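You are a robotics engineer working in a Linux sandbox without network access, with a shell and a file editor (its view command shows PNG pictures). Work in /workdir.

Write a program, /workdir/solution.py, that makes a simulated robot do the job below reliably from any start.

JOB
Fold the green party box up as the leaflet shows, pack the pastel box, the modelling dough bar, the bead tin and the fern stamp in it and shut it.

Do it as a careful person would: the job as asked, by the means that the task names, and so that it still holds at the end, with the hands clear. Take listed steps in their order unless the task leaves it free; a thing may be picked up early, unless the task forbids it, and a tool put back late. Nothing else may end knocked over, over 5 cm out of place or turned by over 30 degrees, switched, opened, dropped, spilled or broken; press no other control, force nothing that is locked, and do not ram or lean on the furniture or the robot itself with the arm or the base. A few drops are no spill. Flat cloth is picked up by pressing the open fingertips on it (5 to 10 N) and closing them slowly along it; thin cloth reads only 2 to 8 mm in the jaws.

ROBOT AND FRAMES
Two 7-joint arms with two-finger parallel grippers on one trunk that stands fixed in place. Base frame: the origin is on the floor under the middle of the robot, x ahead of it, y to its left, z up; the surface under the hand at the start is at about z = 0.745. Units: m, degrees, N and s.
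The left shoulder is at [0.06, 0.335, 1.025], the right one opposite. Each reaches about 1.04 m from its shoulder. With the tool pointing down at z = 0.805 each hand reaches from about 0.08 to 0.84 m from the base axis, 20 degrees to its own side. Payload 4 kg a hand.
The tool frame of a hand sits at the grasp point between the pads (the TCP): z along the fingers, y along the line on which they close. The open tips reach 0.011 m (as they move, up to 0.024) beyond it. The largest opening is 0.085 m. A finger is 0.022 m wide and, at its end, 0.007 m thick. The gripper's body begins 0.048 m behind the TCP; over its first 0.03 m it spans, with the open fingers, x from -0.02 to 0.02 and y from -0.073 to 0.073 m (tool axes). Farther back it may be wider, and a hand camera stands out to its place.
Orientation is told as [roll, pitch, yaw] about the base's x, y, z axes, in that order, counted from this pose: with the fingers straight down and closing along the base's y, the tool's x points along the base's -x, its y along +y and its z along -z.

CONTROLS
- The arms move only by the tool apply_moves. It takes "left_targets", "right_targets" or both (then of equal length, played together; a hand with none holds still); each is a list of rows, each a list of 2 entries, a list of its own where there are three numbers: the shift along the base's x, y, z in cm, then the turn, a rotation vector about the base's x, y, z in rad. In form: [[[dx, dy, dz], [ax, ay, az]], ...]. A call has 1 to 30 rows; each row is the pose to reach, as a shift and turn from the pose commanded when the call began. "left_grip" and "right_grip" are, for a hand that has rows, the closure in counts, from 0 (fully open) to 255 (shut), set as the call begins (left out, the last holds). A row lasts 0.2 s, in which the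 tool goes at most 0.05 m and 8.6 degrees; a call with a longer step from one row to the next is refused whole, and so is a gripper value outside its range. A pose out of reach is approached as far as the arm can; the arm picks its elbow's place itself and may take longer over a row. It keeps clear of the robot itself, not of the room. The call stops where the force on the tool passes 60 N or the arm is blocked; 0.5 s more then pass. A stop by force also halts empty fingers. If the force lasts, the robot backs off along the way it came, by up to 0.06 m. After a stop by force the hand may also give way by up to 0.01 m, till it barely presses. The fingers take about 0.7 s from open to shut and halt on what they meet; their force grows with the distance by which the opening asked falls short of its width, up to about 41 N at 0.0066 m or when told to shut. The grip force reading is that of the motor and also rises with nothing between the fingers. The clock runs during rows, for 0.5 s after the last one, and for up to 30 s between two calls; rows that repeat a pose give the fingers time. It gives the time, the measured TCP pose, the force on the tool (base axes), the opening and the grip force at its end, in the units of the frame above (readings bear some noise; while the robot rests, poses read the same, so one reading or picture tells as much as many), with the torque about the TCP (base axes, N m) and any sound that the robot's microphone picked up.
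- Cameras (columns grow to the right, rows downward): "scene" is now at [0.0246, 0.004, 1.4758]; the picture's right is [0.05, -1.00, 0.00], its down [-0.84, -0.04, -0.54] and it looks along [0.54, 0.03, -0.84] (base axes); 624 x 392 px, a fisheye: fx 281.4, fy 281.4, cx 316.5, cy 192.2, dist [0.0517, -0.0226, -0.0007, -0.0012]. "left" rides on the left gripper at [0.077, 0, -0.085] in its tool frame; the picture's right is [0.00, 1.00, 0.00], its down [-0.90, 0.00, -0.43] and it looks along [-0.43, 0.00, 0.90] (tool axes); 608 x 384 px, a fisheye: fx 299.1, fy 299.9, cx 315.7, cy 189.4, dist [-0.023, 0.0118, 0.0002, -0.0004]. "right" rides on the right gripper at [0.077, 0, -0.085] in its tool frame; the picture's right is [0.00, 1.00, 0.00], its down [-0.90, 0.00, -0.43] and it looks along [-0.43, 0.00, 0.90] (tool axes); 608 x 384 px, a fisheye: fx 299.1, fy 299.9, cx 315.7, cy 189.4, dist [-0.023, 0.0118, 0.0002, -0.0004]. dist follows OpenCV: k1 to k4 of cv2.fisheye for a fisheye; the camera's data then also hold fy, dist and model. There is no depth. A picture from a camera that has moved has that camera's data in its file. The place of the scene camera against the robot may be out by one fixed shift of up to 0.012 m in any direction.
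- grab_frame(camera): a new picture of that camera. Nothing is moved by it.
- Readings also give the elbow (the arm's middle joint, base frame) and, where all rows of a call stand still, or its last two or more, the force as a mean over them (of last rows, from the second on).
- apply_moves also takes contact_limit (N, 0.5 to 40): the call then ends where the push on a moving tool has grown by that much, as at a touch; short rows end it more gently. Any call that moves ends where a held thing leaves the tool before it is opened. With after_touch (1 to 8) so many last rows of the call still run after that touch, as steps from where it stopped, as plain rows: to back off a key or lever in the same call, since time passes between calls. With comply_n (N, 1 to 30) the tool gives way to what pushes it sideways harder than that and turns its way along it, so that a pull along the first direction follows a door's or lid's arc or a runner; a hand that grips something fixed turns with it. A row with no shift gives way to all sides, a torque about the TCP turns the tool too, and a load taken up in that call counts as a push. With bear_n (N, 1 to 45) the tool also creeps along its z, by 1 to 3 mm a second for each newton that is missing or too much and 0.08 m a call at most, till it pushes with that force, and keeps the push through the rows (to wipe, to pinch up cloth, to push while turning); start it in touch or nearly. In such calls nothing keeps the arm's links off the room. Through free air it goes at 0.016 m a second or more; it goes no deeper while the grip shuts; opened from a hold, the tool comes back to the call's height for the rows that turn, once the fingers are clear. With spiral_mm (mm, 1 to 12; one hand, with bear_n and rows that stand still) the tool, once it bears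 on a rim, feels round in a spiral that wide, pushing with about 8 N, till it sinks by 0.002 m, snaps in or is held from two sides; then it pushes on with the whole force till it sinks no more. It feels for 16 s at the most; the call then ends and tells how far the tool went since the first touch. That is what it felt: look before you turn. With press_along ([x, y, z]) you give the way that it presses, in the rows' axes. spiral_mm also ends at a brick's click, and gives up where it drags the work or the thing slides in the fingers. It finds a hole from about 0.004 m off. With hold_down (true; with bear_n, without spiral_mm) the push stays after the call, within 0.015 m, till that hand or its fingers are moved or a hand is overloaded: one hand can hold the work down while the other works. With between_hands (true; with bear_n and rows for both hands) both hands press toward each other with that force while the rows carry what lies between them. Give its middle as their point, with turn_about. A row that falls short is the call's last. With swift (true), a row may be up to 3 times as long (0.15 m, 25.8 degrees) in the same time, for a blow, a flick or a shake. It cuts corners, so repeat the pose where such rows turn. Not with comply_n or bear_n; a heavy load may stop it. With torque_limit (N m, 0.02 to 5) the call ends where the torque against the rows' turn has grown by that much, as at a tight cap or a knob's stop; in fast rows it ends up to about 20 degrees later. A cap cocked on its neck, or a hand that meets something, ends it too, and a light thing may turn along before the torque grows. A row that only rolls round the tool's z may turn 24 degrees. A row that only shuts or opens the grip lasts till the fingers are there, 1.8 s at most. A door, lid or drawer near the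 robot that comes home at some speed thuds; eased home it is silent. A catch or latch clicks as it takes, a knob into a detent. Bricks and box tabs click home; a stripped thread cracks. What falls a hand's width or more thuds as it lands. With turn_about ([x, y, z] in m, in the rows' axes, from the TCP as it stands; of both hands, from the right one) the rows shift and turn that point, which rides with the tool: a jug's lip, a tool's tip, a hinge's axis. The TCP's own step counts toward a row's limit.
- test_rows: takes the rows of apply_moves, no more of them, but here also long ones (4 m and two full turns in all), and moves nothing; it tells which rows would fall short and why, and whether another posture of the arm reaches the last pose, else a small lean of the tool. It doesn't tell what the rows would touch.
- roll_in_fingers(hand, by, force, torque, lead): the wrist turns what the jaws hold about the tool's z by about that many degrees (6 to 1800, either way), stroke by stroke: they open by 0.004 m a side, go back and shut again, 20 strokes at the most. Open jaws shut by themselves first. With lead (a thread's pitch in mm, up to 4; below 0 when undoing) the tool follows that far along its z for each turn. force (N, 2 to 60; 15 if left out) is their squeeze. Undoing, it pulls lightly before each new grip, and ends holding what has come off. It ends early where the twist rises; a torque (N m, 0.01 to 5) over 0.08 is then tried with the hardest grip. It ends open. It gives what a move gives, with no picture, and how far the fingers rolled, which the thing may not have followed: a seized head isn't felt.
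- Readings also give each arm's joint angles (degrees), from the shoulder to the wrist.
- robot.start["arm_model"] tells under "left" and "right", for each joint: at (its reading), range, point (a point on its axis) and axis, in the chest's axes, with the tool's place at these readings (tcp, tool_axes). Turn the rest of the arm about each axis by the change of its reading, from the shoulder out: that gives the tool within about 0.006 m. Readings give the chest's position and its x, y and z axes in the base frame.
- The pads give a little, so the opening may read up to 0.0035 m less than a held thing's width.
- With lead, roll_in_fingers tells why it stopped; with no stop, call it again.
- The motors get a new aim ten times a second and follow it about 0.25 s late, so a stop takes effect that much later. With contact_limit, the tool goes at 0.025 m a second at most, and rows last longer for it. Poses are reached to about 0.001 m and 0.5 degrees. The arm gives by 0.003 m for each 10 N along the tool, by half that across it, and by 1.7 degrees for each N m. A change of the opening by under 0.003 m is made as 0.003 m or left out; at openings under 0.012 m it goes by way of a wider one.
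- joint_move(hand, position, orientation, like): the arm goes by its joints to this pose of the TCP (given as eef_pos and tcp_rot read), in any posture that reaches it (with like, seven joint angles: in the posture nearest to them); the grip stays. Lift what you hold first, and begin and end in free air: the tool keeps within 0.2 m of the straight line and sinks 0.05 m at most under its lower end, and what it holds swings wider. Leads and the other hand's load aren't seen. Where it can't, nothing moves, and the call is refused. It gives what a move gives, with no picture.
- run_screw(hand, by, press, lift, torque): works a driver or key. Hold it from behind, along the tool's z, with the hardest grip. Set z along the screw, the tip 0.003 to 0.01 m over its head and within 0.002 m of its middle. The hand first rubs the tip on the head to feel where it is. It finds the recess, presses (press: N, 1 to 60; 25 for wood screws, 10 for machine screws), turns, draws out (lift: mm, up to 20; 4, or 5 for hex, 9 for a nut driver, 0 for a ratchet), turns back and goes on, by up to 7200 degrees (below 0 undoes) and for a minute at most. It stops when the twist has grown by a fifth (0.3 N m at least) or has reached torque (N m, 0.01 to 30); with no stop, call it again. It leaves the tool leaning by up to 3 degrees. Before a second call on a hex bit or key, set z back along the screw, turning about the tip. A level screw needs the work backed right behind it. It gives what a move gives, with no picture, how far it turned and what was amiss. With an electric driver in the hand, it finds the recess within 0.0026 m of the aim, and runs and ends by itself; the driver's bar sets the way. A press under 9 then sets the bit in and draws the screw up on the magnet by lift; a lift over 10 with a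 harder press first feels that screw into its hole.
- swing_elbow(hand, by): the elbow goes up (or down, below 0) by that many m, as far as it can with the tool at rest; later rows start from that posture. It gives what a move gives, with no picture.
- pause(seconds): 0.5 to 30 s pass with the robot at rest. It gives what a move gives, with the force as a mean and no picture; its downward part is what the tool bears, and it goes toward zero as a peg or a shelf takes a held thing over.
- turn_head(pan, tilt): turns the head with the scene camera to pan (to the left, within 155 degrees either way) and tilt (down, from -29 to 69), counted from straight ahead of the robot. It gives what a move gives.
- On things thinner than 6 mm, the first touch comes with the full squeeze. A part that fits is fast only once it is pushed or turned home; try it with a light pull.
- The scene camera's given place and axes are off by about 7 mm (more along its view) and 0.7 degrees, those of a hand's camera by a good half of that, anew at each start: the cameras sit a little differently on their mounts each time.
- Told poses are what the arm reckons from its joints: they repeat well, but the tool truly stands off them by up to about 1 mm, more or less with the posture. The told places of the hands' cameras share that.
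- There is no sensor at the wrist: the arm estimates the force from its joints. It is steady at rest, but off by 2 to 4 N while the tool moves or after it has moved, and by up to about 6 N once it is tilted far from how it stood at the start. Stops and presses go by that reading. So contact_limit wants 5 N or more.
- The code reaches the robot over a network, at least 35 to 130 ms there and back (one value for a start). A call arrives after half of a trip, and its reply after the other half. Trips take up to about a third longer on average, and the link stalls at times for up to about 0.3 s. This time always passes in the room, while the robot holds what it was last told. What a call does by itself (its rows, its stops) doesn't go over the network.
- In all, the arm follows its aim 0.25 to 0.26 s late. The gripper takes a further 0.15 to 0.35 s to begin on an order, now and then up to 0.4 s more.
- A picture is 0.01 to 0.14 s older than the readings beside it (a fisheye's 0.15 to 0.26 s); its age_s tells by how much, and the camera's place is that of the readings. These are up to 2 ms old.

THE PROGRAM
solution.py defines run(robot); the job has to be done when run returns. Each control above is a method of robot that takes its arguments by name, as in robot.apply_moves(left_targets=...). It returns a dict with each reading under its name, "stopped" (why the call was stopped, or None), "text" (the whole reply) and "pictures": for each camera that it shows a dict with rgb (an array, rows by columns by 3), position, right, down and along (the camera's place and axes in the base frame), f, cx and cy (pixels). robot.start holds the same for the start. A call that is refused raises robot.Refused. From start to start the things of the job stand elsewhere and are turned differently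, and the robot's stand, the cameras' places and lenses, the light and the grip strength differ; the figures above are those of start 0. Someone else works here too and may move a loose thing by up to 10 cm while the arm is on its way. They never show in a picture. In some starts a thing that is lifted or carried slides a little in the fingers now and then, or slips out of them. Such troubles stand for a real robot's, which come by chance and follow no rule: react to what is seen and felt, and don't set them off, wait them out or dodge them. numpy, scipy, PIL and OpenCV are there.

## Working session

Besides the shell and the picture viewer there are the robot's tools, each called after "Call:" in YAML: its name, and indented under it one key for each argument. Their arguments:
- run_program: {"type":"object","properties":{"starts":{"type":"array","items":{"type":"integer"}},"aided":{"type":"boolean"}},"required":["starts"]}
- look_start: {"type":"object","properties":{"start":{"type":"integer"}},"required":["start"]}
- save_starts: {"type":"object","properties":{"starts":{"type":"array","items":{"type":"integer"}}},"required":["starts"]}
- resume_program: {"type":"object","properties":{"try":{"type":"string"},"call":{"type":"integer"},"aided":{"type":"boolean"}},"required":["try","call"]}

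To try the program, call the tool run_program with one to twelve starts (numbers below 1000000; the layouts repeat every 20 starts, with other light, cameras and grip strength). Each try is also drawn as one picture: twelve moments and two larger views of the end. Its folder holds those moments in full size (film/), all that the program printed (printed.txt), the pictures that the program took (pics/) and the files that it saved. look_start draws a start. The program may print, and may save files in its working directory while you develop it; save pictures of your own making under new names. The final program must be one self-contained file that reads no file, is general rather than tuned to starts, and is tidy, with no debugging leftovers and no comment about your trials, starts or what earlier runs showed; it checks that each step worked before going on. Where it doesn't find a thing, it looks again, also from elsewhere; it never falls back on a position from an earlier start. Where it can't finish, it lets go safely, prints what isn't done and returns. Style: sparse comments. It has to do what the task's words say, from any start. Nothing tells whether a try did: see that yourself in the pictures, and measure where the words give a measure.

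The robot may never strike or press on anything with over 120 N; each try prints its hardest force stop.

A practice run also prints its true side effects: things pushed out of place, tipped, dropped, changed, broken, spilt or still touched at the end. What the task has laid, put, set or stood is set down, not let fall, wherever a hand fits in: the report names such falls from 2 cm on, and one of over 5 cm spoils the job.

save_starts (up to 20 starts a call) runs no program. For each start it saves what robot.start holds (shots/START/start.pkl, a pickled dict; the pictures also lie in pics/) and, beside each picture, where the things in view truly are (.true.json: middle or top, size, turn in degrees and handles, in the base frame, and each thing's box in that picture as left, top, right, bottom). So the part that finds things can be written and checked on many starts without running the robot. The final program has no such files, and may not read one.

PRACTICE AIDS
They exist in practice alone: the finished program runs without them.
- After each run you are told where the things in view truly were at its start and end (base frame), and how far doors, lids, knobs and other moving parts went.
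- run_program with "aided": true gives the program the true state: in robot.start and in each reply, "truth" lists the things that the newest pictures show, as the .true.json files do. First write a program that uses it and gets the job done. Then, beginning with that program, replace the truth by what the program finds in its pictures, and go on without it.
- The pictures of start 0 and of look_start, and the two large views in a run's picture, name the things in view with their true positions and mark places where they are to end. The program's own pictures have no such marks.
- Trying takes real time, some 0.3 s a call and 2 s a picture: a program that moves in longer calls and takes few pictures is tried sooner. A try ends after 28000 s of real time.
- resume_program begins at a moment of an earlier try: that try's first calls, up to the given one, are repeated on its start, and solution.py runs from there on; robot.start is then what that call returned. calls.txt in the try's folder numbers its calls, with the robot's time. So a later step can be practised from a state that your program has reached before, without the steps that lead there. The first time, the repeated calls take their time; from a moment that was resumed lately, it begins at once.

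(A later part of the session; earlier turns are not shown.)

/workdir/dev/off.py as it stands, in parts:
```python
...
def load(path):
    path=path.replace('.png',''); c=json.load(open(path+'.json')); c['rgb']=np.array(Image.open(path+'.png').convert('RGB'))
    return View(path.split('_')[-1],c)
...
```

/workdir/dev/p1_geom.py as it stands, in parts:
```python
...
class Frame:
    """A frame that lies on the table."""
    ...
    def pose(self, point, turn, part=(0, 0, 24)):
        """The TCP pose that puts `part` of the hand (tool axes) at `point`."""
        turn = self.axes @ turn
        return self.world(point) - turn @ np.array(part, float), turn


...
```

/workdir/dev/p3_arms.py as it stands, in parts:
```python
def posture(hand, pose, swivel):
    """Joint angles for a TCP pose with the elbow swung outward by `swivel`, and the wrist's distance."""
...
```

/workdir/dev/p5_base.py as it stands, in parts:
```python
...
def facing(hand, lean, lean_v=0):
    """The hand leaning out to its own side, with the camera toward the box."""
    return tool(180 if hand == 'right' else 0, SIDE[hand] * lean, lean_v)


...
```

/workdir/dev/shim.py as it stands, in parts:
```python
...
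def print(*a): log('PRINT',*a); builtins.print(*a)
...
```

```bash
cd /workdir; cat dev/p7_pack.py dev/p8_close.py dev/p9_run.py dev/shim.py; cat R V S
```

```text
TILT = 10  # keeps the outer knuckle above the side wall


def grasp_pose(item, frame, foot, tilt=0):
    """The hand on an item whose foot is at that height, tipped about the item's lower edge toward -u * tilt."""
    width = item.size[item.grip]
    edge = np.array([-np.sign(tilt) * width / 2, 0, 0])
    tipped = rot([0, -tilt, 0])
    point = edge + tipped @ ([0, 0, 3 + 11 * sin(item.lean)] - edge) + [0, 0, foot]
    return frame.pose(point, tipped @ tool(FRONT, 0, -item.lean), (0, 0, tip_length(width)))


class Packing(Folding):
    """Puts the favours in the tray."""

    def front_wall(self, hand, z, slide=0):
        return self.box.pose((SIDE[hand] * (20.6 + 0.4 * z), -62.3, z - slide), facing(hand, 22))

    def pinch_front(self, hand):
        arms = self.arms
        for _ in range(3):
            self.locate(hand)
            arms.move(hand, self.front_wall(hand, 110), self.front_wall(hand, 70), width=24, step=30)
            if arms.feel(hand, self.front_wall(hand, 36)) < 15:
                arms.grip(hand, 0)
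                if 1.5 < arms.width(hand) < 8:
                    return
            arms.grip(hand, 24)
            arms.move(hand, self.front_wall(hand, 150), step=25)
        raise Trouble('the front wall could not be gripped')

    def release_front(self, hand):
        self.arms.go(hand, self.front_wall(hand, 36), step=3)
        self.arms.grip(hand, 24)
        self.arms.move(hand, self.front_wall(hand, 130), step=25)

    def set_tray_ready(self):
        for hand in SIDE:
            self.arms.park(hand)
        for _ in range(2):
            goal = self.better_place(PACKING, self.locate()[0])
            if goal is None:
                return
            grasp = (-35, -62, 36), facing('left', 22)
            way = plan_slide(self.place(), goal, TRAY, grasp, self.edge, self.room)[1]
            self.arms.jump('left', self.box.pose((-130, -90, 200), facing('left', 22)))
            self.pinch_front('left')
            self.carry_along(way)
            self.release_front('left')
            self.arms.park('left')

    def spot_item(self, item, closely):
        """Where an item lies on the table, as seen from the head or else from the hand; None if it is not seen."""
        near, span = (self.edge + 240, -110), (240, 360)
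        best = find_item(self.look('scene')[0], self.state, item, near, span)
        if closely:
            best = min(best[0], 0.5), best[1]
        for y in (-250, -80):
            if best[0] < 0.55:
                self.arms.jump('right', within_reach('right', WORLD.pose((near[0], y, 330), tool(90))))
                best = max(best, find_item(self.look('right')[0], self.state, item, near, span), key=score_of)
        return best[1] if best[0] > 0.45 else None

    def spot_items(self, items, closely=False):
        self.arms.park('right')
        self.locate()
        places = [self.spot_item(item, closely) for item in items]
        self.arms.jump('right', self.box.pose((250, -20, 200), tool(FRONT - 30)))
        return places

    def pull_clear(self, item, place):
        """Where an item lies once there is room for the open hand between it and the tray."""
        arms, hand, turn = self.arms, 'right', facing('right', 22, -10)
        u, v, _ = self.box.local((*place[:2], 0))
        if not (100 < u < 175 and abs(v) < 50):
            return place
        arms.settle(hand, self.box.pose((200, v - 20, 150), turn))
        self.press(hand, (u + 4, v, item.size[2] + 3), turn, (0, 0, 10), width=0)
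        shift = self.box.axes[:, 0] * (200 - u)
        arms.go(hand, (arms.aim[hand][0] + shift, arms.aim[hand][1]), step=8)
        arms.let_up(hand, 100)
        return place + shift

    def grasp_frame(self, item, place):
        """Of the two ways round to take an item, the one that suits the arm, and the elbow's swivel for it."""
        def cost(frame, swivel):
            angles, distance = posture('right', grasp_pose(item, frame, 50), swivel)
            camera = self.box.local(frame.world((0, -90, 0)))
            near_lid = np.hypot(max(camera[0] - 136, 0), camera[1] - 62)
            margins = 150 - abs(angles[6]), 135 - angles[3], 700 - distance, near_lid - 40
            return sum(min(margin, 0) ** 2 for margin in margins) + abs(wrap(frame.yaw - self.box.yaw)) / 4 + abs(swivel - 40)

        frames = [Frame(*place[:2], place[2] + 90 * item.grip + half) for half in (0, 180)]
        return min(((frame, swivel) for frame in frames for swivel in (10, 25, 40, 60)), key=lambda way: cost(*way))

    def pick(self, item, place, crowded):
        """Returns whether the right hand has lifted the item, which was last seen at `place`.

        If it may be crowded by its neighbours, the fingertips first shove them aside.
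        """
        arms, hand, width = self.arms, 'right', item.size[item.grip]
        for _ in range(4):
            frame, swivel = self.grasp_frame(item, place)
            hover = within_reach(hand, grasp_pose(item._replace(lean=0), frame, 120))
            arms.swing(hand, hover, swivel, width=min(width + 20, 83))
            arms.settle(hand, hover, swivel)
            score, seen = find_item(self.look(hand)[0], self.state, item, place[:2], (130, 130))
            if score < 0.5:
                return False
            seen[2] = place[2] + wrap(seen[2] - place[2], 180)
            shift, place = seen - place, seen
            if np.linalg.norm(shift) < 20:
                break
        frame = Frame(*place[:2], frame.yaw + shift[2])
        arms.move(hand, grasp_pose(item, frame, 34), width=width + 7 if crowded else None)
        if crowded and arms.feel(hand, grasp_pose(item, frame, BOARD + 6), step=3) < 6:
            point, turn = arms.pose(hand)[0] + [0, 0, 1], arms.aim[hand][1]
            arms.go(hand, *((point + frame.axes[:, 0] * by, turn) for by in (0, 15, -15, 3, 0)), step=5)
        arms.feel(hand, grasp_pose(item, frame, -14), step=3)
        retracted = tip_length(width) - tip_length(arms.width(hand))
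        surface = arms.pose(hand)[0][2] - grasp_pose(item, frame, 0)[0][2] + 3 + retracted
        if surface < BOARD + 8:
            arms.go(hand, grasp_pose(item, frame, surface), step=5)
            self.take(item)
        arms.move(hand, within_reach(hand, arms.raised(hand, 55)), step=20)
        if self.holds(item):
            self.to_gate(tool(FRONT, 0, -item.lean), 84)
        return self.holds(item)

    def pick_inside(self, item, place):
        """Returns whether the right hand has lifted an item that has slipped into the tray."""
        arms, hand, width = self.arms, 'right', item.size[item.grip]
        twist = wrap(place[2] + 90 * item.grip - self.box.yaw, 180)
        frame = Frame(*place[:2], self.box.yaw + twist)
        u, v, _ = self.box.local(frame.origin)
        if abs(twist) > 35 or v > 5 + 2 * item.lean:
            return False
        tilt = np.sign(u) * np.clip(abs(u) + width / 2 - 56, 0, TILT)
        point, turn = grasp_pose(item, frame, FLOOR, tilt)
        arms.move(hand, (point - 80 * turn[:, 2], turn), width=width + 10)
        short = arms.feel(hand, (point, turn))
        if short < 24:
            arms.go(hand, arms.drawn_back(hand, 3 * (short > 9)))
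            self.take(item)
        arms.move(hand, (point - 80 * turn[:, 2], turn), step=20)
        return self.holds(item)

    def take(self, item):
        arms, opening = self.arms, self.arms.width('right')
        arms.grip('right', item.size[item.grip] - 8)
        self.carried = item
        if not self.holds(item):
            arms.grip('right', min(opening, 85))

    def holds(self, item):
        return abs(self.arms.width('right') - item.size[item.grip] + 1.5) < 4.5

    def to_gate(self, turn, height):
        """Takes the right hand round the raised lid to a point beside the tray."""
        arms, box = self.arms, self.box
        point, now = arms.aim['right']
        u, v, z = box.local(point + 24 * now[:, 2])
        if u < 250 and v > 30:
            arms.move('right', box.pose((250, v, z), box.axes.T @ now))
        arms.swing('right', box.pose((250, -20, height), turn))

    def put_in(self, item):
        """Returns whether the item was set down in the tray: at its spot, or failing that in the middle."""
        arms, hand = self.arms, 'right'
        at = lambda u, v: Frame(*self.box.world((u, v, 0))[:2], self.box.yaw)
        for u, v in (item.spot, (0, 0)):
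            over = at(0.7 * u, v - 78 * sin(item.lean))
            arms.move(hand, grasp_pose(item, over, 78))
            view = self.locate(hand)[1]
            score, seen = find_item(view, self.state, item, over.origin[:2], (15, 15), 78)
            if score > 0.5:
                slid = over.local((*seen[:2], 0))[1]
                v -= np.clip(slid - np.clip(slid, -4, 2), -10, 10)
            point, turn = grasp_pose(item, at(u, v), FLOOR - 1, np.sign(u) * TILT)
            above = point - 72 * turn[:, 2], turn
            arms.move(hand, above)
            if not self.holds(item):
                return False
            short, held = arms.feel(hand, (point, turn)), self.holds(item)
            if short < 24 or not held:
                arms.grip(hand, item.size[item.grip] + 8)
                self.carried = None
                arms.move(hand, arms.drawn_back(hand, 20), step=6)
                arms.move(hand, arms.drawn_back(hand, 70))
                return held
            arms.move(hand, above, step=20)
        raise Trouble(f'there is no room for the {item.name}')

    def in_tray(self, place):
        u, v, _ = self.box.local((*place[:2], 0))
        return abs(u) < 85 and abs(v) < 56

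    def spot_inside(self, item):
        """Where an item lies in the tray; None if it is not seen there."""
        box = self.box
        self.arms.move('right', box.pose((0, -15, 150), tool(FRONT)), width=85)
        score, place = find_item(self.look('right')[0], self.state, item, box.origin[:2], (90, 90), FLOOR)
        self.to_gate(tool(FRONT - 30), 140)
        return place if score > 0.4 and self.in_tray(place) else None

    def pack_item(self, item, place):
        """Returns whether the item lies in the tray after a few goes."""
        set_down = False
        for attempt in range(5):
            if place is None:
                place, = self.spot_items([item], closely=attempt > 1)
            if place is None:
                return set_down
            inside = self.in_tray(place)
            if inside:
                lifted = self.pick_inside(item, place)
            else:
                lifted = self.pick(item, self.pull_clear(item, place), crowded=attempt > 0)
            set_down = lifted and self.put_in(item)
            place = self.spot_inside(item) if inside or lifted else None
            if place is not None and (set_down or not lifted):
                break
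        return place is not None

    def pack(self):
        self.set_tray_ready()
        waiting = [item for item, place in zip(ITEMS, self.spot_items(ITEMS)) if not self.pack_item(item, place)]
        waiting = [item.name for item in waiting if not self.pack_item(item, None)]
        if waiting:
            raise Trouble('could not pack the ' + ' and the '.join(waiting))


def on_lid(lid, flap, along_flap, along_lid=120, out=0):
    """(v, z) of a point on the lid or its flap; `lid` is the lid's angle above shut."""
    slope = lid - flap
    return np.array([62.5 - along_lid * cos(lid) - along_flap * cos(slope) + out * sin(slope),
                     60.5 + along_lid * sin(lid) + along_flap * sin(slope) + out * cos(slope)])


class Closing(Packing):
    """Folds the lid's wings and flap and tucks the lid in."""

    def fold_wing(self, hand):
        """Sweeps the wing round with the front finger and pinches it flat on the lid."""
        arms, box, k, turn, width = self.arms, self.box, SIDE[hand], facing(hand, 55), 60
        front = -np.sign(turn[1, 1])
        corners = np.array([(i * x, front * y, z) for x, y, z in ((11, 0, 0), (11, 6.5, 0), (8, 13, -7))
                            for i in (-1, 1)])

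        def at(t, shift=(0, 0, 0)):
            r, z = np.interp(t, [60, 120], [37, 36]), np.interp(t, [50, 110], [106.5, 119.5])
            normal = np.array([k * sin(t), cos(t), 0])
            point = touching(np.array([k * (87.3 + r * cos(t)), 63 - r * sin(t), z]) + normal * HALF,
                             normal, turn, corners)
            return box.pose(point + shift, turn, (0, front * width / 2, tip_length(width)))

        for _ in range(2):
            arms.move(hand, at(-12, (k * 60, -60, 40)), at(-12, (k * 55, 0, 30)), at(-12), width=width, step=30)
            arms.move(hand, *map(at, range(0, 121, 10)), box.pose((k * 53, 61.5, 120), turn), step=9)
            arms.grip(hand, 30)
            arms.grip(hand, 0)
            if 4 < arms.width(hand) < 16:
                self.state[hand + ' wing'] = 100
                return
            self.release_wing(hand)
        raise Trouble(f'the {hand} wing could not be folded')

    def release_wing(self, hand):
        k, turn = SIDE[hand], facing(hand, 55)
        self.arms.grip(hand, 64)
        self.arms.move(hand, self.box.pose((k * 110, 61.5, 120), turn), self.box.pose((k * 160, 50, 150), turn), step=12)

    def fold_flap(self):
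        arms, hand, box = self.arms, 'right', self.box

        def at(t, shift=(0, 0, 0)):
            turn, normal = facing(hand, 35, np.interp(t, [0, 50], [8, 0])), np.array([0, cos(t), sin(t)])
            return box.pose(touching((-10, *on_lid(90.5, t, 42, out=HALF)), normal, turn) + shift, turn)

        arms.move(hand, box.pose((60, -20, 270), facing(hand, 35, 8)), at(-12, (30, 0, 45)), at(-12), width=0, step=30)
        arms.move(hand, *map(at, range(0, 111, 10)), step=10)
        arms.move(hand, *map(at, np.linspace(110, 45, 6)), at(45, (0, 0, 30)), step=15)
        self.state['flap'] = 50

    def tuck_lid(self):
        """Lowers the lid with the back finger while the front one keeps the flap bent and guides it in."""
        arms, hand, box = self.arms, 'right', self.box

        def cradle(lid, flap, up=0):
            point = on_lid(lid, flap, 34, out=HALF)
            depth = 2.5 - (point - on_lid(lid, 0, 0)) @ [sin(lid), cos(lid)]
            lean = max(0, np.degrees(np.arcsin(depth / 45)) - lid)
            turn = rot([lean, 0, 0]) @ facing(hand, np.interp(lid, [25, 70], [10, 25]))
            return box.pose((10, point[0], point[1] + up), turn, (-11, -np.sign(turn[1, 1]) * 22.5, tip_length(45)))

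        def on_top(lid, r, lean):
            turn = rot([lean, 0, 0]) @ facing(hand, 10)
            return box.pose((10, *on_lid(lid, 0, 0, r, HALF)), turn, (-11, np.sign(turn[1, 1]) * 31, tip_length(62)))

        start, flap = 90 - self.state['lid'], self.state['flap']
        way = ((90, 56), (80, 62), (70, 66), (60, 68), (50, 65), (42, 75), (36, 90), (32, 102), (29, 112), (24, 113),
               (20, 112))
        arms.move(hand, cradle(start, flap, 40), cradle(start, flap, 5), width=45, step=20)
        arms.move(hand, *(cradle(*angles) for angles in way if angles[0] <= max(start, 36) + 4), step=7)
        arms.go(hand, on_top(19, 80, 30), on_top(19, 80, 30), width=62)
        arms.go(hand, *(on_top(lid, 84, 15) for lid in (14, 8, 3, 0, -2, -4)), step=3)
        arms.move(hand, on_top(15, 84, 15), step=5)
        arms.move(hand, arms.raised(hand, 130))
        arms.go(hand, box.pose((230, 0, 170), facing(hand, 45)), box.pose((215, 0, 60), facing(hand, 65)), width=85)
        self.state.update({'lid': 90, 'flap': 90, 'left wing': 90, 'right wing': 90})

    def close(self):
        arms = self.arms
        self.aside('right', facing('right', 50), 10, 170)
        arms.jump('left', self.box.pose((-130, -90, 200), facing('left', 22)), 55)
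        for hand in ('right', 'left'):
            holder = OTHER[hand]
            self.pinch_front(holder)
            arms.go(holder, self.front_wall(holder, 36, 8), step=3)
            self.fold_wing(hand)
            if hand == 'right':
                arms.wait(2)
                self.release_wing(hand)
            self.release_front(holder)
            if hand == 'right':
                self.aside(holder, facing(holder, 50), 35, 170)
                arms.move(hand, self.box.pose((150, -90, 180), facing(hand, 22)))
                arms.settle(hand, arms.aim[hand], 52)
        self.fold_until('flap', 30, 'right', self.fold_flap)
        self.release_wing('left')
        self.aside('left', tool(180, -20), 20)
        self.locate()
        self.press('left', (-99, -8, 59), tool(180, -28), (-6, 0, 27), width=70, high=115)
        self.locate('right')
        self.state.update({'lid': 0, 'flap': 50})
        self.fold_until('lid', 82, 'right', self.tuck_lid)
        arms.let_up('left', 100)


class Job(Closing):
    def let_go(self):
        """Sets down whatever is still held, and takes both hands clear."""
        arms = self.arms
        arms.aim = {hand: arms.pose(hand) for hand in SIDE}
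        if self.carried and self.holds(self.carried):
            arms.feel('right', arms.raised('right', -arms.aim['right'][0][2]))
        for hand in SIDE:
            arms.grip(hand, min(arms.width(hand) + 12, 85))
            arms.go(hand, arms.raised(hand, 60), step=10)
        for hand in SIDE:
            arms.park(hand)

    def work(self):
        steps = (('find the box', (self.find_blank, self.calibrate_left, self.lay_blank_ready, self.calibrate_right)),
                 ('fold the tray', (self.fold_tray,)), ('pack the favours', (self.pack,)), ('shut the lid', (self.close,)))
        for i, (_, parts) in enumerate(steps):
            try:
                for part in parts:
                    part()
            except (Trouble, self.robot.Refused) as trouble:
                print(f'Stopped: {trouble}. Not done: ' + ', '.join(name for name, _ in steps[i:]) + '.')
                return
        print('The box is folded, packed and shut.')


def run(robot):
    job = Job(robot)
    job.work()
    try:
        job.let_go()
    except (Trouble, robot.Refused) as trouble:
        print(f'The hands are not quite clear: {trouble}.')


import inspect, builtins, pickle, traceback
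np.set_printoptions(precision=1, suppress=True, linewidth=220)
_LOG=open('log.txt','w')
def log(*a): _LOG.write(' '.join(str(x) for x in a)+'\n'); _LOG.flush()
_SHORT={'front wall':'F','back wall':'B','lid':'L','tuck flap':'T'}
for s_,c_ in(('left','l'),('right','r')):
    for n_,k_ in(('front ear','fe'),('back ear','be'),('outer wall','o'),('wall top','t'),('inner wall','i'),('lid wing','w')): _SHORT[s_+' '+n_]=c_+k_
class _Rob:
    def __init__(s,r): s._r=r; s.start=r.start; s.Refused=r.Refused; s.n=0; s.T=r.start.get('truth',[]); s.A={}; s.shown={}; s.tp=None
    def __getattr__(s,k):
        f=getattr(s._r,k)
        def g(**kw):
            r=f(**kw); s.n+=1
            if 'left the tool' in (r.get('stopped') or ''): log(s.n,'  STOP',r['stopped'][:150],'w',r['left_width'],r['right_width'],r['right_eef_pos'])
            if r.get('truth'): s.T=r['truth']; s.digest()
            return r
        return g
    def digest(s):
        s.A.update({_SHORT[t['name'][16:]]:t['now'] for t in s.T if 'now' in t and t['name'][16:] in _SHORT})
        b=[t for t in s.T if t['name']=='green party box']
        if b:
            t=b[0]; yaw=t['yaw']; ax=[np.degrees(np.arctan2(p['axis'][1],p['axis'][0])) for p in s.T if p['name'].endswith(('front wall','back wall','outer wall'))]
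            yaw+=np.mean([(a-yaw+45)%90-45 for a in ax]+[0]); s.tp=(t['centre'][0]*1000,t['centre'][1]*1000,yaw,t['tilt'])
    def changes(s):
        d={k:round(v) for k,v in s.A.items() if abs(v-s.shown.get(k,0))>2}; s.shown.update({k:s.A[k] for k in d})
        return ' '.join(f'{k}={v}' for k,v in sorted(d.items()))
_R=None; _J=None
def _where():
    return '>'.join(f.function for f in inspect.stack()[2:][::-1] if f.function not in('run','_run','work','<module>','main','move','go','_go','attempt','<lambda>','swing','let_up','raised','fold_tray','fold_until','DEV','STEP','pack','close','feel','calibrate_left','calibrate_right') and f.filename==_where.__code__.co_filename)
def _off():
    if _R.tp is None or _J is None or not hasattr(_J,'box'): return ''
    d=_J.box.local([*_R.tp[:2],0]); return f'd({d[0]:.0f},{d[1]:.0f},{wrap(_R.tp[2]-_J.box.yaw):.1f})'+(f' TILT{_R.tp[3]}' if _R.tp[3] else '')
def _swivel(a,h):
    p,R=a.pose(h); k=-SIDE[h]; sh=np.array([60,335*k,280]); d=p-309.5*R[:,2]-sh; n=np.linalg.norm(d); d/=n
    out=np.cross([0,0,k],d); out/=np.linalg.norm(out); up=np.cross(d,out)*k; e=np.array(a.reply[h+'_elbow'])*1000-[0,0,TABLE]-sh
    return np.degrees(np.arctan2(e@out,e@up)),n
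_go0=Arms.go; _POSES=[]
def _go(s,h,*way,**kw):
    ok=_go0(s,h,*way,**kw); p,R=s.pose(h); F=_J.box if _J is not None and hasattr(_J,'box') else WORLD; w=s.width(h)
    ex=['touch' if 'changed by as much' in l else l[:150] for l in s.reply['text'].split('\n') if l and not l.startswith(('left','right','chest','head','clock'))]
    q=s.reply[h+'_joint angles']; sw,n=_swivel(s,h); t=F.local(p+R[:,2]*tip_length(w)); f=s.force(h)@F.axes
    warn=abs(q[6])>165 or q[3]>140 or n>722 or abs(q[5])>110 or abs(q[5])<15 or (not ok and 'touch' not in ex)
    _POSES.append((_where(),h,[(F.local(a),F.axes.T@b) for a,b in way],kw.get('width')))
    log(_R.n,_where(),h[0].upper(),'(%.0f %.0f %.0f) F(%.0f %.0f %.0f) w%.0f'%(*t,*f,w)+(' h%.0f'%s.force(OTHER[h])[2] if s.force(OTHER[h])[2]>8 and 'lock' in _where() else ''),_off(),_R.changes() if 'lock_side' not in _where() else _foot(h[0]),('sw%.0f n%.0f q%s'%(sw,n,[round(x) for x in q])) if warn or sw<0 else '','' if ok or 'touch' in ex else '!!FAIL',*ex)
    return ok
Arms.go=_go
_run=run
def print(*a): log('PRINT',*a); builtins.print(*a)
def run(robot):
    global _R
    _R=_Rob(robot); _R.digest()
    try: (DEV if 'DEV' in globals() else _run)(_R)
    except Exception: log(traceback.format_exc()[-250:]); builtins.print("FAILED",traceback.format_exc()[-100:])
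    finally: pickle.dump(_POSES,open('poses.pkl','wb'))
_init0=Bench.__init__
def _init(s,r):
    global _J
    _init0(s,r); _J=s
Bench.__init__=_init
_fit0=fit; _last=[None]
def fit(views,state,free,*a):
    r=_fit0(views,state,free,*a); _last[0]=r
    if any(isinstance(k,tuple) for k in free): log('  cal',[v.camera for v in views],'%.2f'%r[1],np.array([r[0][k] for k in free]),_R.tp)
    return r
_loc0=Bench.locate
def _locate(s,*h):
    try: return _loc0(s,*h)
    finally:
        r=_last[0]; _STATES[_R.n]=dict(s.state); pickle.dump(_STATES,open('states.pkl','wb'))
        log(_R.n,'LOCATE',*h,'%.2f'%r[1],s.place(),_off(),'sd',np.array([r[2][k] for k in POSE]),' '.join(f"{''.join(w[0] for w in k.split()) if ' ' in k else k}={s.state[k]:.0f}" for k in PANELS if s.state[k] and abs(s.state[k]-90)>4),'|',_R.changes())
_STATES={}
Bench.locate=_locate
_scan0=scan
def scan(v,st,name,ang):
    r=_scan0(v,st,name,ang); log(_R.n,' scan',name,r,[x.camera for x in v],_R.changes()); return r
_bp0=Bench.better_place
def _bp(s,stage,scene):
    g=_bp0(s,stage,scene); p=s.place() if g is None else g
    log('  plan',s.place(),'->',g,'edge',s.edge,'margins',np.array([room_at(s.room,spread_out(stage.free,p)).min(),spread_out(stage.supported,p)[...,0].min()-s.edge,reach_margin(stage.wrists,p)])); return g
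Bench.better_place=_bp
_fi0=find_item
def find_item(view,state,item,near,span,foot=BOARD):
    sc,p=_fi0(view,state,item,near,span,foot); t=[t for t in _R.T if t['name']==item.name]; x=''
    if t:
        t=t[0]; c=np.array(t['centre'])*1000-[0,0,TABLE]; x='true box'+str(_J.box.local(c))+' tilt%s err(%.0f %.0f %.0f)'%(t['tilt'],*((p[:2]-c[:2])@_J.box.axes[:2,:2]),wrap(p[2]-t['yaw'],180))
    log(_R.n,' ITEM',item.name.split()[-2],view.camera,'%.2f'%sc,p,x); return sc,p

def _fk(h,q):
    k=-SIDE[h]; A=Rot.from_euler('ZYZ',[-k*q[0],q[1],k*q[2]],degrees=True).as_matrix(); B=A@rot([0,q[3],0]); W=B@Rot.from_euler('ZYZ',[k*q[4],q[5],k*q[6]],degrees=True).as_matrix()
    return np.array([60,335*k,280])+420.8*A[:,2]+314.4*B[:,2]+333*W[:,2]
_jump0=Arms.jump
def _jump(s,h,pose,swivel=40):
    q0=np.array(s.reply[h+'_joint angles']); _jump0(s,h,pose,swivel); q1=np.array(s.reply[h+'_joint angles']); w=_where()
    if 'settle' in w:
        P=np.array([_fk(h,q0+(q1-q0)*t) for t in np.linspace(0,1,21)]); L=_J.box.local(P)
        log(_R.n,'SETTLE',w.split('>')[-4:-2],h[0].upper(),'tip u %.0f..%.0f v %.0f..%.0f z %.0f..%.0f'%tuple(x for i in range(3) for x in (L[:,i].min(),L[:,i].max())),'dq',np.round(q1-q0).astype(int))
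Arms.jump=_jump
def _foot(c):
    A=_R.A
    try: o,t,i=A[c+'o'],A[c+'t'],A[c+'i']
    except KeyError: return ''
    p=np.array([98.3,1.5])+sum(l*np.array([cos(a),sin(a)]) for l,a in ((59.2,o),(7.2,o+t),(59.3,o+t+i)))
    return 'o%.1f t%.1f i%.1f foot(%.1f %.1f)'%(o,t,i,*p)
#!/bin/bash
# ./R run call extra.py : build for resume_program; extra.py defines STEP(j)
cd /workdir
python3 - "$@" <<'P' > dev/_resume.py
import sys,pickle,glob
d=sorted(glob.glob(f'/workdir/runs/*{sys.argv[1]}*'))[-1]; n=int(sys.argv[2]); S=pickle.load(open(d+'/states.pkl','rb'))
k=max(c for c in S if c<=n); print('_N0=%d'%n); print('_STATE=',{a:(round(float(b),3) if not isinstance(b,(dict,list,tuple)) else b) for a,b in S[k].items()})
print(open(sys.argv[3]).read())
print('''def DEV(robot):
    _R.n=_N0; j=Job(robot); j.state.update(_STATE); _STATES[_N0]=dict(j.state); pickle.dump(_STATES,open('states.pkl','wb')); STEP(j)''')
P
./B dev/_resume.py
#!/bin/bash
# ./V run [from] [to]: condensed log
python3 - "$@" <<'P'
import sys,re,glob
d=sorted(glob.glob(f'/workdir/runs/*{sys.argv[1]}*'))[-1]; a=int(sys.argv[2]) if len(sys.argv)>2 else 0; b=int(sys.argv[3]) if len(sys.argv)>3 else 9999
L=[l.rstrip() for l in open(d+'/log.txt')]; n=0; prev=None; pd=None
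for i,l in enumerate(L):
    m=re.match(r'(\d+) (\S*)',l)
    if m: n=int(m[1])
    if not a<=n<=b: continue
    plain=m and re.search(r'd\([^)]*\)\s*$',l)
    nxt=re.match(r'(\d+) (\S*)',L[i+1]) if i+1<len(L) else None
    if plain and (re.search('park|jump|viewpoint|aside|settle',m[2]) or (nxt and nxt[2]==m[2] and re.search('press|bite',m[2]))): continue
    if m and m[2]!='LOCATE':
        if m[2]==prev: l=l.replace(m[2],'.',1)
        prev=m[2]; k=re.search(r'd\([^)]*\)',l)
        if k and k[0]==pd: l=l.replace(k[0],'')
        if k: pd=k[0]
    print(re.sub(r'np.float64|\s+(?= )','',re.sub(r'(\.\d)\d{3,}',r'\1',l))[:200])
P
#!/bin/bash
# ./S run : anomalies only
python3 - "$@" <<'P'
import sys,re,glob
for d in sorted(glob.glob(f'/workdir/runs/*{sys.argv[1]}*')):
    print('==',d[14:]); A={}; sc=[]; it=[]; loc=[]
    for l in open(d+'/log.txt'):
        l=re.sub(r'np.float64|\s+(?= )','',re.sub(r'(\.\d)\d{3,}',r'\1',l.rstrip()))
        if 'LOCATE' in l: A.update(re.findall(r'(\w+)=(-?\d+)',l.split('|')[1]))
        else: A.update(re.findall(r' (\w+)=(-?\d+)',l))
        m=re.search(r'scan (.*) \((.*)\.0, (.*)\.0\)',l)
        if m:
            k={'front':'F','back':'B','lid':'L','flap':'T'}.get(m[1]) or ''.join(w[0] for w in m[1].split()); sc.append(f'{k}:{m[2]}..{m[3]}({A.get(k)})'); continue
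        if 'LOCATE' in l:
            m=re.search(r' (\d\.\d\d) .* d\((-?\d+),(-?\d+),(-?[\d.]+)\)',l)
            if m and (float(m[1])<.8 or max(abs(int(m[2])),abs(int(m[3])))>2 or abs(float(m[4]))>1.2): loc.append(f'{l.split()[0]}:{m[1]}({m[2]},{m[3]},{m[4]})')
            continue
        m=re.search(r'ITEM (\w+) (\w+) (\S+) .*true box\[(.*)\] tilt(\d+) err\((.*)\)',l)
        if m:
            e=[abs(int(x)) for x in m[6].split()]; z=float(m[4].split()[2])
            if float(m[3])<.6 or int(m[5])>3 or (m[2]=='right' and max(e[:2])>3) or max(e[:2])>14: print(l[:150])
            continue
        if 'ITEM' in l: print(l[:150]); continue
        m=re.search(r'F\((-?\d+) (-?\d+) (-?\d+)\)',l); big=m and sum(int(x)**2 for x in m.groups())>44**2
        if re.search(r'plan|FAIL|PRINT|Error|STOP.*right hand.*[1-9]\]$|stopped',l) and not re.search('STOP.*left hand|FAIL.*XX',l) or big: print(l[:170])
    print('scans',*sc); print('locates',*loc); print('end',' '.join(f'{k}={v}' for k,v in sorted(A.items()) if abs(int(v)-90)>4 or k in 'LT'))
P
```

```bash
cd /workdir; cat dev/off.py; ./V 072_start24 505 530; ls runs | tail -15; ls runs/072_start24
```

```text
import glob,json,pickle,time,sys
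from PIL import Image
exec(''.join(open(f).read() for f in sorted(glob.glob('/workdir/dev/p[0-8]_*.py'))))
np.set_printoptions(precision=1, suppress=True, linewidth=220)
def load(path):
    path=path.replace('.png',''); c=json.load(open(path+'.json')); c['rgb']=np.array(Image.open(path+'.png').convert('RGB'))
    return View(path.split('_')[-1],c)
def views(run): return [load(f) for f in sorted(glob.glob(f'/workdir/runs/{run}/pics/*.png'))]
def grid(ims,cols,path='/workdir/pics/a.png'):
    h=max(i.shape[0] for i in ims); w=max(i.shape[1] for i in ims); W=np.zeros((h*((len(ims)+cols-1)//cols),w*cols,3),np.uint8)
    for k,i in enumerate(ims): W[h*(k//cols):h*(k//cols)+i.shape[0],w*(k%cols):w*(k%cols)+i.shape[1]]=np.clip(i,0,255)
    Image.fromarray(W).save(path)
def overlay(v,st,z=1,crop=False):
    (o,p,t,n),vis=match_edges(v,st,2.5); px=silhouette(v,st)[1]
    im=cv2.resize(v.rgb,None,fx=z,fy=z,interpolation=cv2.INTER_CUBIC).clip(0,255).astype(np.uint8).copy()
    for q in px: cv2.circle(im,tuple(np.round((q+.5)*z-.5).astype(int).tolist()),0,(255,255,0),-1)
    for q in t: cv2.circle(im,tuple(np.round((q+.5)*z-.5).astype(int).tolist()),0 if z<2 else 1,(255,0,255),-1)
    if crop:
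        a=np.maximum(((px.min(0)-15)*z).astype(int),0); b=((px.max(0)+15)*z).astype(int); im=im[a[1]:b[1],a[0]:b[0]]
    return im
def mnt(st,c): return np.array([st[c,i] for i in range(6)])
def shots(d):
    calls=[int(l.split()[0]) for l in open(d+'/calls.txt') if 'grab_frame' in l]
    files=[f for f in sorted(glob.glob(d+'/pics/*.png')) if '/000_' not in f]
    return dict(zip(calls,files))
def state_at(d,n):
    S=pickle.load(open(d+'/states.pkl','rb')); return S[max(c for c in S if c<=n)]
def item_cases(pattern,camera=None):
    import re
    for d in sorted(glob.glob('/workdir/runs/'+pattern)):
        try: F=shots(d); L=open(d+'/log.txt').read().split('\n')
        except Exception: continue
        edge=None
        for l in L:
            m=re.search(r'edge (\d+)',l)
            if m: edge=float(m[1])
            m=re.match(r'(\d+)\s+ITEM (\w+) (\w+) (\S+) .*true box\[(.*)\] tilt',l)
            if m and int(m[1]) in F and camera in(None,m[3]):
                st=state_at(d,int(m[1])); c=Frame(st['x'],st['y'],st['yaw']).world([float(x) for x in m[5].split()])
                yield d,int(m[1]),[i for i in ITEMS if m[2] in i.name][0],F[int(m[1])],st,edge,c,float(m[4])
506 pack_item>pick>to_gate R (250 -20 86) F(1 0 -0) w44 d(-1,-2,-0.5)
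507 pack_item>put_in R (-30 -35 81) F(1 0 -0) w44 
510 LOCATE right 0.96 [ 398.7 228.1 -109.5] d(-1,-2,-0.4) sd [0.2 0.4 0.1] lid=-0 rbe=85 rfe=85 |
510 ITEM fern right 0.74 [377. 269.7 72. ] true box[-30.1 -34.7 86. ] tilt1 err(-2 0 1)
511 pack_item>put_in R (-31 -36 79) F(3 0 1) w44 d(-1,-2,-0.4)
512 . R (-43 -36 9) F(1 1 4) w44 
513 pack_item>put_in>grip R (-42 -36 10) F(2 2 2) w53 
514 pack_item>put_in R (-39 -35 30) F(3 1 0) w53 
515 . R (-27 -36 99) F(1 2 0) w53 
516 pack_item>spot_inside R (0 -16 162) F(1 -0 1) w85 
518 ITEM fern right 0.87 [381.2 279.6 68. ] true box[-42.7 -35. 12. ] tilt0 err(0 1 -2)
519 pack_item>spot_inside>to_gate R (251 -19 153) F(3 1 0) w85 
522 aside>settle>_jump>jump R (211 -40 179) F(-0 3 1) w85 sw120 n336 q[14, 88, -130, 128, 93, 109, 176] !!FAIL
PRINT Stopped: the right hand was held up on its way. Not done: shut the lid.
523 let_go>grip L (-333 -233 302) F(-0 -1 -0) w36 
524 let_go L (-333 -233 362) F(-1 -1 -2) w36 
525 let_go>grip R (211 -40 179) F(-0 3 2) w85 sw119 n335 q[14, 88, -129, 128, 93, 109, 175]
526 let_go R (213 -40 229) F(1 1 2) w85 sw126 n363 q[18, 85, -138, 123, 89, 117, 175] !!FAIL
530 let_go>park R (214 -41 260) F(1 1 2) w85 sw125 n381 q[18, 81, -140, 119, 86, 117, 176] !!FAIL
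069_start21
070_start29
071_start29
072_start20
072_start23
072_start24
072_start25
072_start26
072_start28
072_start30
072_start31
072_start32
072_start34
072_start35
072_start36
calls.txt
film
film.png
log.txt
pics
poses.pkl
printed.txt
solution.py
states.pkl
```

```bash
cd /workdir; sed -n 515,535p runs/072_start24/calls.txt | cut -c1-200; grep -n "plan" runs/072_start24/log.txt; cat > /tmp/t.py <<'E'
exec(open('/workdir/dev/off.py').read())
b=Frame(398.7,228.1,-109.5)
for lean in (50,45,40,35):
  for u in (205,180):
    for sw in (0,10,20,30,45):
        q,n=posture('right',b.pose((u,-40,170),facing('right',lean)),sw); print(lean,u,sw,q,round(n))
E
python3 /tmp/t.py; python3 - <<'E'
import pickle
s=pickle.load(open('/workdir/shots/4/start.pkl','rb'))
for j in s['arm_model']['right']['joints'] if 'joints' in s['arm_model']['right'] else [s['arm_model']['right']]: print(j)
E
```

```text
515 857.6 s apply_moves
516 858.6 s apply_moves
517 859.7 s pause
518 859.7 s grab_frame
519 861.8 s apply_moves
520 862.8 s apply_moves
521 867.5 s apply_moves
522 869.8 s apply_moves
523 871.2 s apply_moves
524 873.0 s apply_moves
525 874.0 s apply_moves
526 875.7 s apply_moves
527 876.5 s apply_moves
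528 877.7 s joint_move
529 878.5 s apply_moves
530 879.5 s apply_moves
531 888.9 s joint_move
532 889.7 s apply_moves
13:  plan [410.6 330.4 -67.8] -> [ 425.  292. -105.] edge 270.0 margins [14.4 12.7  9.4]
43:  plan [ 423.1  294.  -103.7] -> None edge 278.0 margins [14.4  3.7  9. ]
285:  plan [ 426.9  296.1 -103.1] -> [ 395.  228. -110.] edge 278.0 margins [20.  23.6 25.9]
298:  plan [ 396.6  228.1 -109.5] -> None edge 270.0 margins [16.8 33.9 25.3]
50 205 0 [  44.    15.6   -0.   147.5 -144.    35.5  167.1] 230
50 205 10 [  19.1   17.6  -30.7  147.5 -159.1   30.7 -177. ] 230
50 205 20 [   3.1   22.6  -52.6  147.5 -177.8   28.7 -157.5] 230
50 205 30 [  -5.4   28.9  -67.   147.5  163.    30.  -137.5] 230
50 205 45 [ -10.7   39.6  -81.6  147.5  140.6   37.1 -113.9] 230
50 180 0 [  46.8   17.3   -0.   143.7 -145.9   33.3  166.3] 250
50 180 10 [  23.7   19.2  -28.7  143.7 -161.8   28.9 -176.4] 250
50 180 20 [   8.1   24.   -50.   143.7  178.6   27.4 -155.4] 250
50 180 30 [  -0.8   30.2  -64.5  143.7  159.4   29.3 -134.8] 250
50 180 45 [  -6.7   40.8  -79.4  143.7  138.2   37.2 -111.4] 250
45 205 0 [  46.3   12.4    0.   142.7 -134.7   24.1  155. ] 256
45 205 10 [  15.8   14.8  -36.3  142.7 -156.9   18.4  177.9] 256
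45 205 20 [  -0.8   20.3  -58.9  142.7  170.9   17.1 -149.3] 256
45 205 30 [  -8.4   27.1  -72.6  142.7  143.3   21.1 -121. ] 256
45 205 45 [-12.3  38.1 -85.9 142.7 121.8  32.3 -98.4] 256
45 180 0 [  48.7   14.5   -0.   139.  -136.1   22.3  154.1] 276
45 180 10 [  21.8   16.7  -32.6  139.  -160.3   16.9  179.7] 276
45 180 20 [   5.4   21.9  -54.7  139.   165.5   16.4 -144.9] 276
45 180 30 [  -2.9   28.5  -68.9  139.   139.1   21.2 -117.2] 276
45 180 45 [ -7.7  39.4 -83.  139.  120.   32.9 -96.2] 276
40 205 0 [  48.4   10.7   -0.   137.8 -113.9   15.4  132. ] 283
40 205 10 [  14.2   13.4  -40.1  137.8 -146.3    7.4  165.1] 283
40 205 20 [  -2.4   19.3  -62.8  137.8  136.4    8.5 -117. ] 283
40 205 30 [ -9.3  26.3 -75.7 137.8 111.5  17.  -91.5] 283
40 205 45 [-12.2  37.3 -88.3 137.8 102.   31.4 -81. ] 283
40 180 0 [  50.4   13.1   -0.   134.1 -112.8   13.9  129.1] 303
40 180 10 [  21.3   15.4  -34.9  134.1 -151.     6.   168.4] 303
40 180 20 [   4.7   20.9  -57.4  134.1  127.     8.7 -108.4] 303
40 180 30 [ -3.2  27.6 -71.3 134.1 108.   17.7 -88.2] 303
40 180 45 [ -7.4  38.5 -84.9 134.1 101.   32.3 -79.4] 303
35 205 0 [ 50.3  10.2  -0.  132.8 -72.2  12.   88.6] 310
35 205 10 [ 15.   12.9 -41.3 132.8 -21.1   4.   38.1] 310
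35 205 20 [ -1.5  18.9 -63.9 132.8  66.5   9.3 -48.9] 310
35 205 30 [ -8.1  25.9 -76.7 132.8  79.2  18.9 -60.9] 310
35 205 45 [-10.7  37.  -89.  132.8  84.8  33.7 -65.6] 310
35 180 0 [ 52.   12.8   0.  129.  -66.6  11.4  81.6] 331
35 180 10 [ 22.5  15.1 -35.4 129.   -6.4   4.7  22.4] 331
35 180 20 [  5.9  20.5 -58.  129.   64.3  10.5 -47.2] 331
35 180 30 [ -1.8  27.2 -71.8 129.   77.7  19.9 -59.5] 331
35 180 45 [ -5.9  38.1 -85.4 129.   84.4  34.6 -64.5] 331
{'at': [37.14, 19.34, -8.28, 90.47, 2.97, 70.34, 134.16], 'range': [[-175.0, 175.0], [-126.0, 126.0], [-175.0, 175.0], [2.0, 145.0], [-175.0, 175.0], [-117.0, 117.0], [-175.0, 175.0]], 'point': [[0.06, -0.33, -0.1284], [0.0632, -0.3343, 0.0], [0.1226, -0.2973, 0.1985], [0.1737, -0.2507, 0.3973], [0.3057, -0.1052, 0.3277], [0.375, -0.0333, 0.2922], [0.3751, -0.0332, 0.1247]], 'axis': [[0.0, 0.0, 1.0], [-0.6037, 0.7972, 0.0], [-0.264, -0.1999, -0.9436], [-0.7058, 0.7068, 0.0477], [-0.6552, -0.6769, 0.3354], [-0.7188, 0.6952, -0.0011], [-0.0015, 0.0001, 1.0]], 'slides': [False, False, False, False, False, False, False], 'tcp': [0.3754, -0.0332, -0.0173], 'tool_axes': [[-1.0, -0.0021, -0.0015], [-0.0021, 1.0, -0.0001], [0.0015, -0.0001, -1.0]]}
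```

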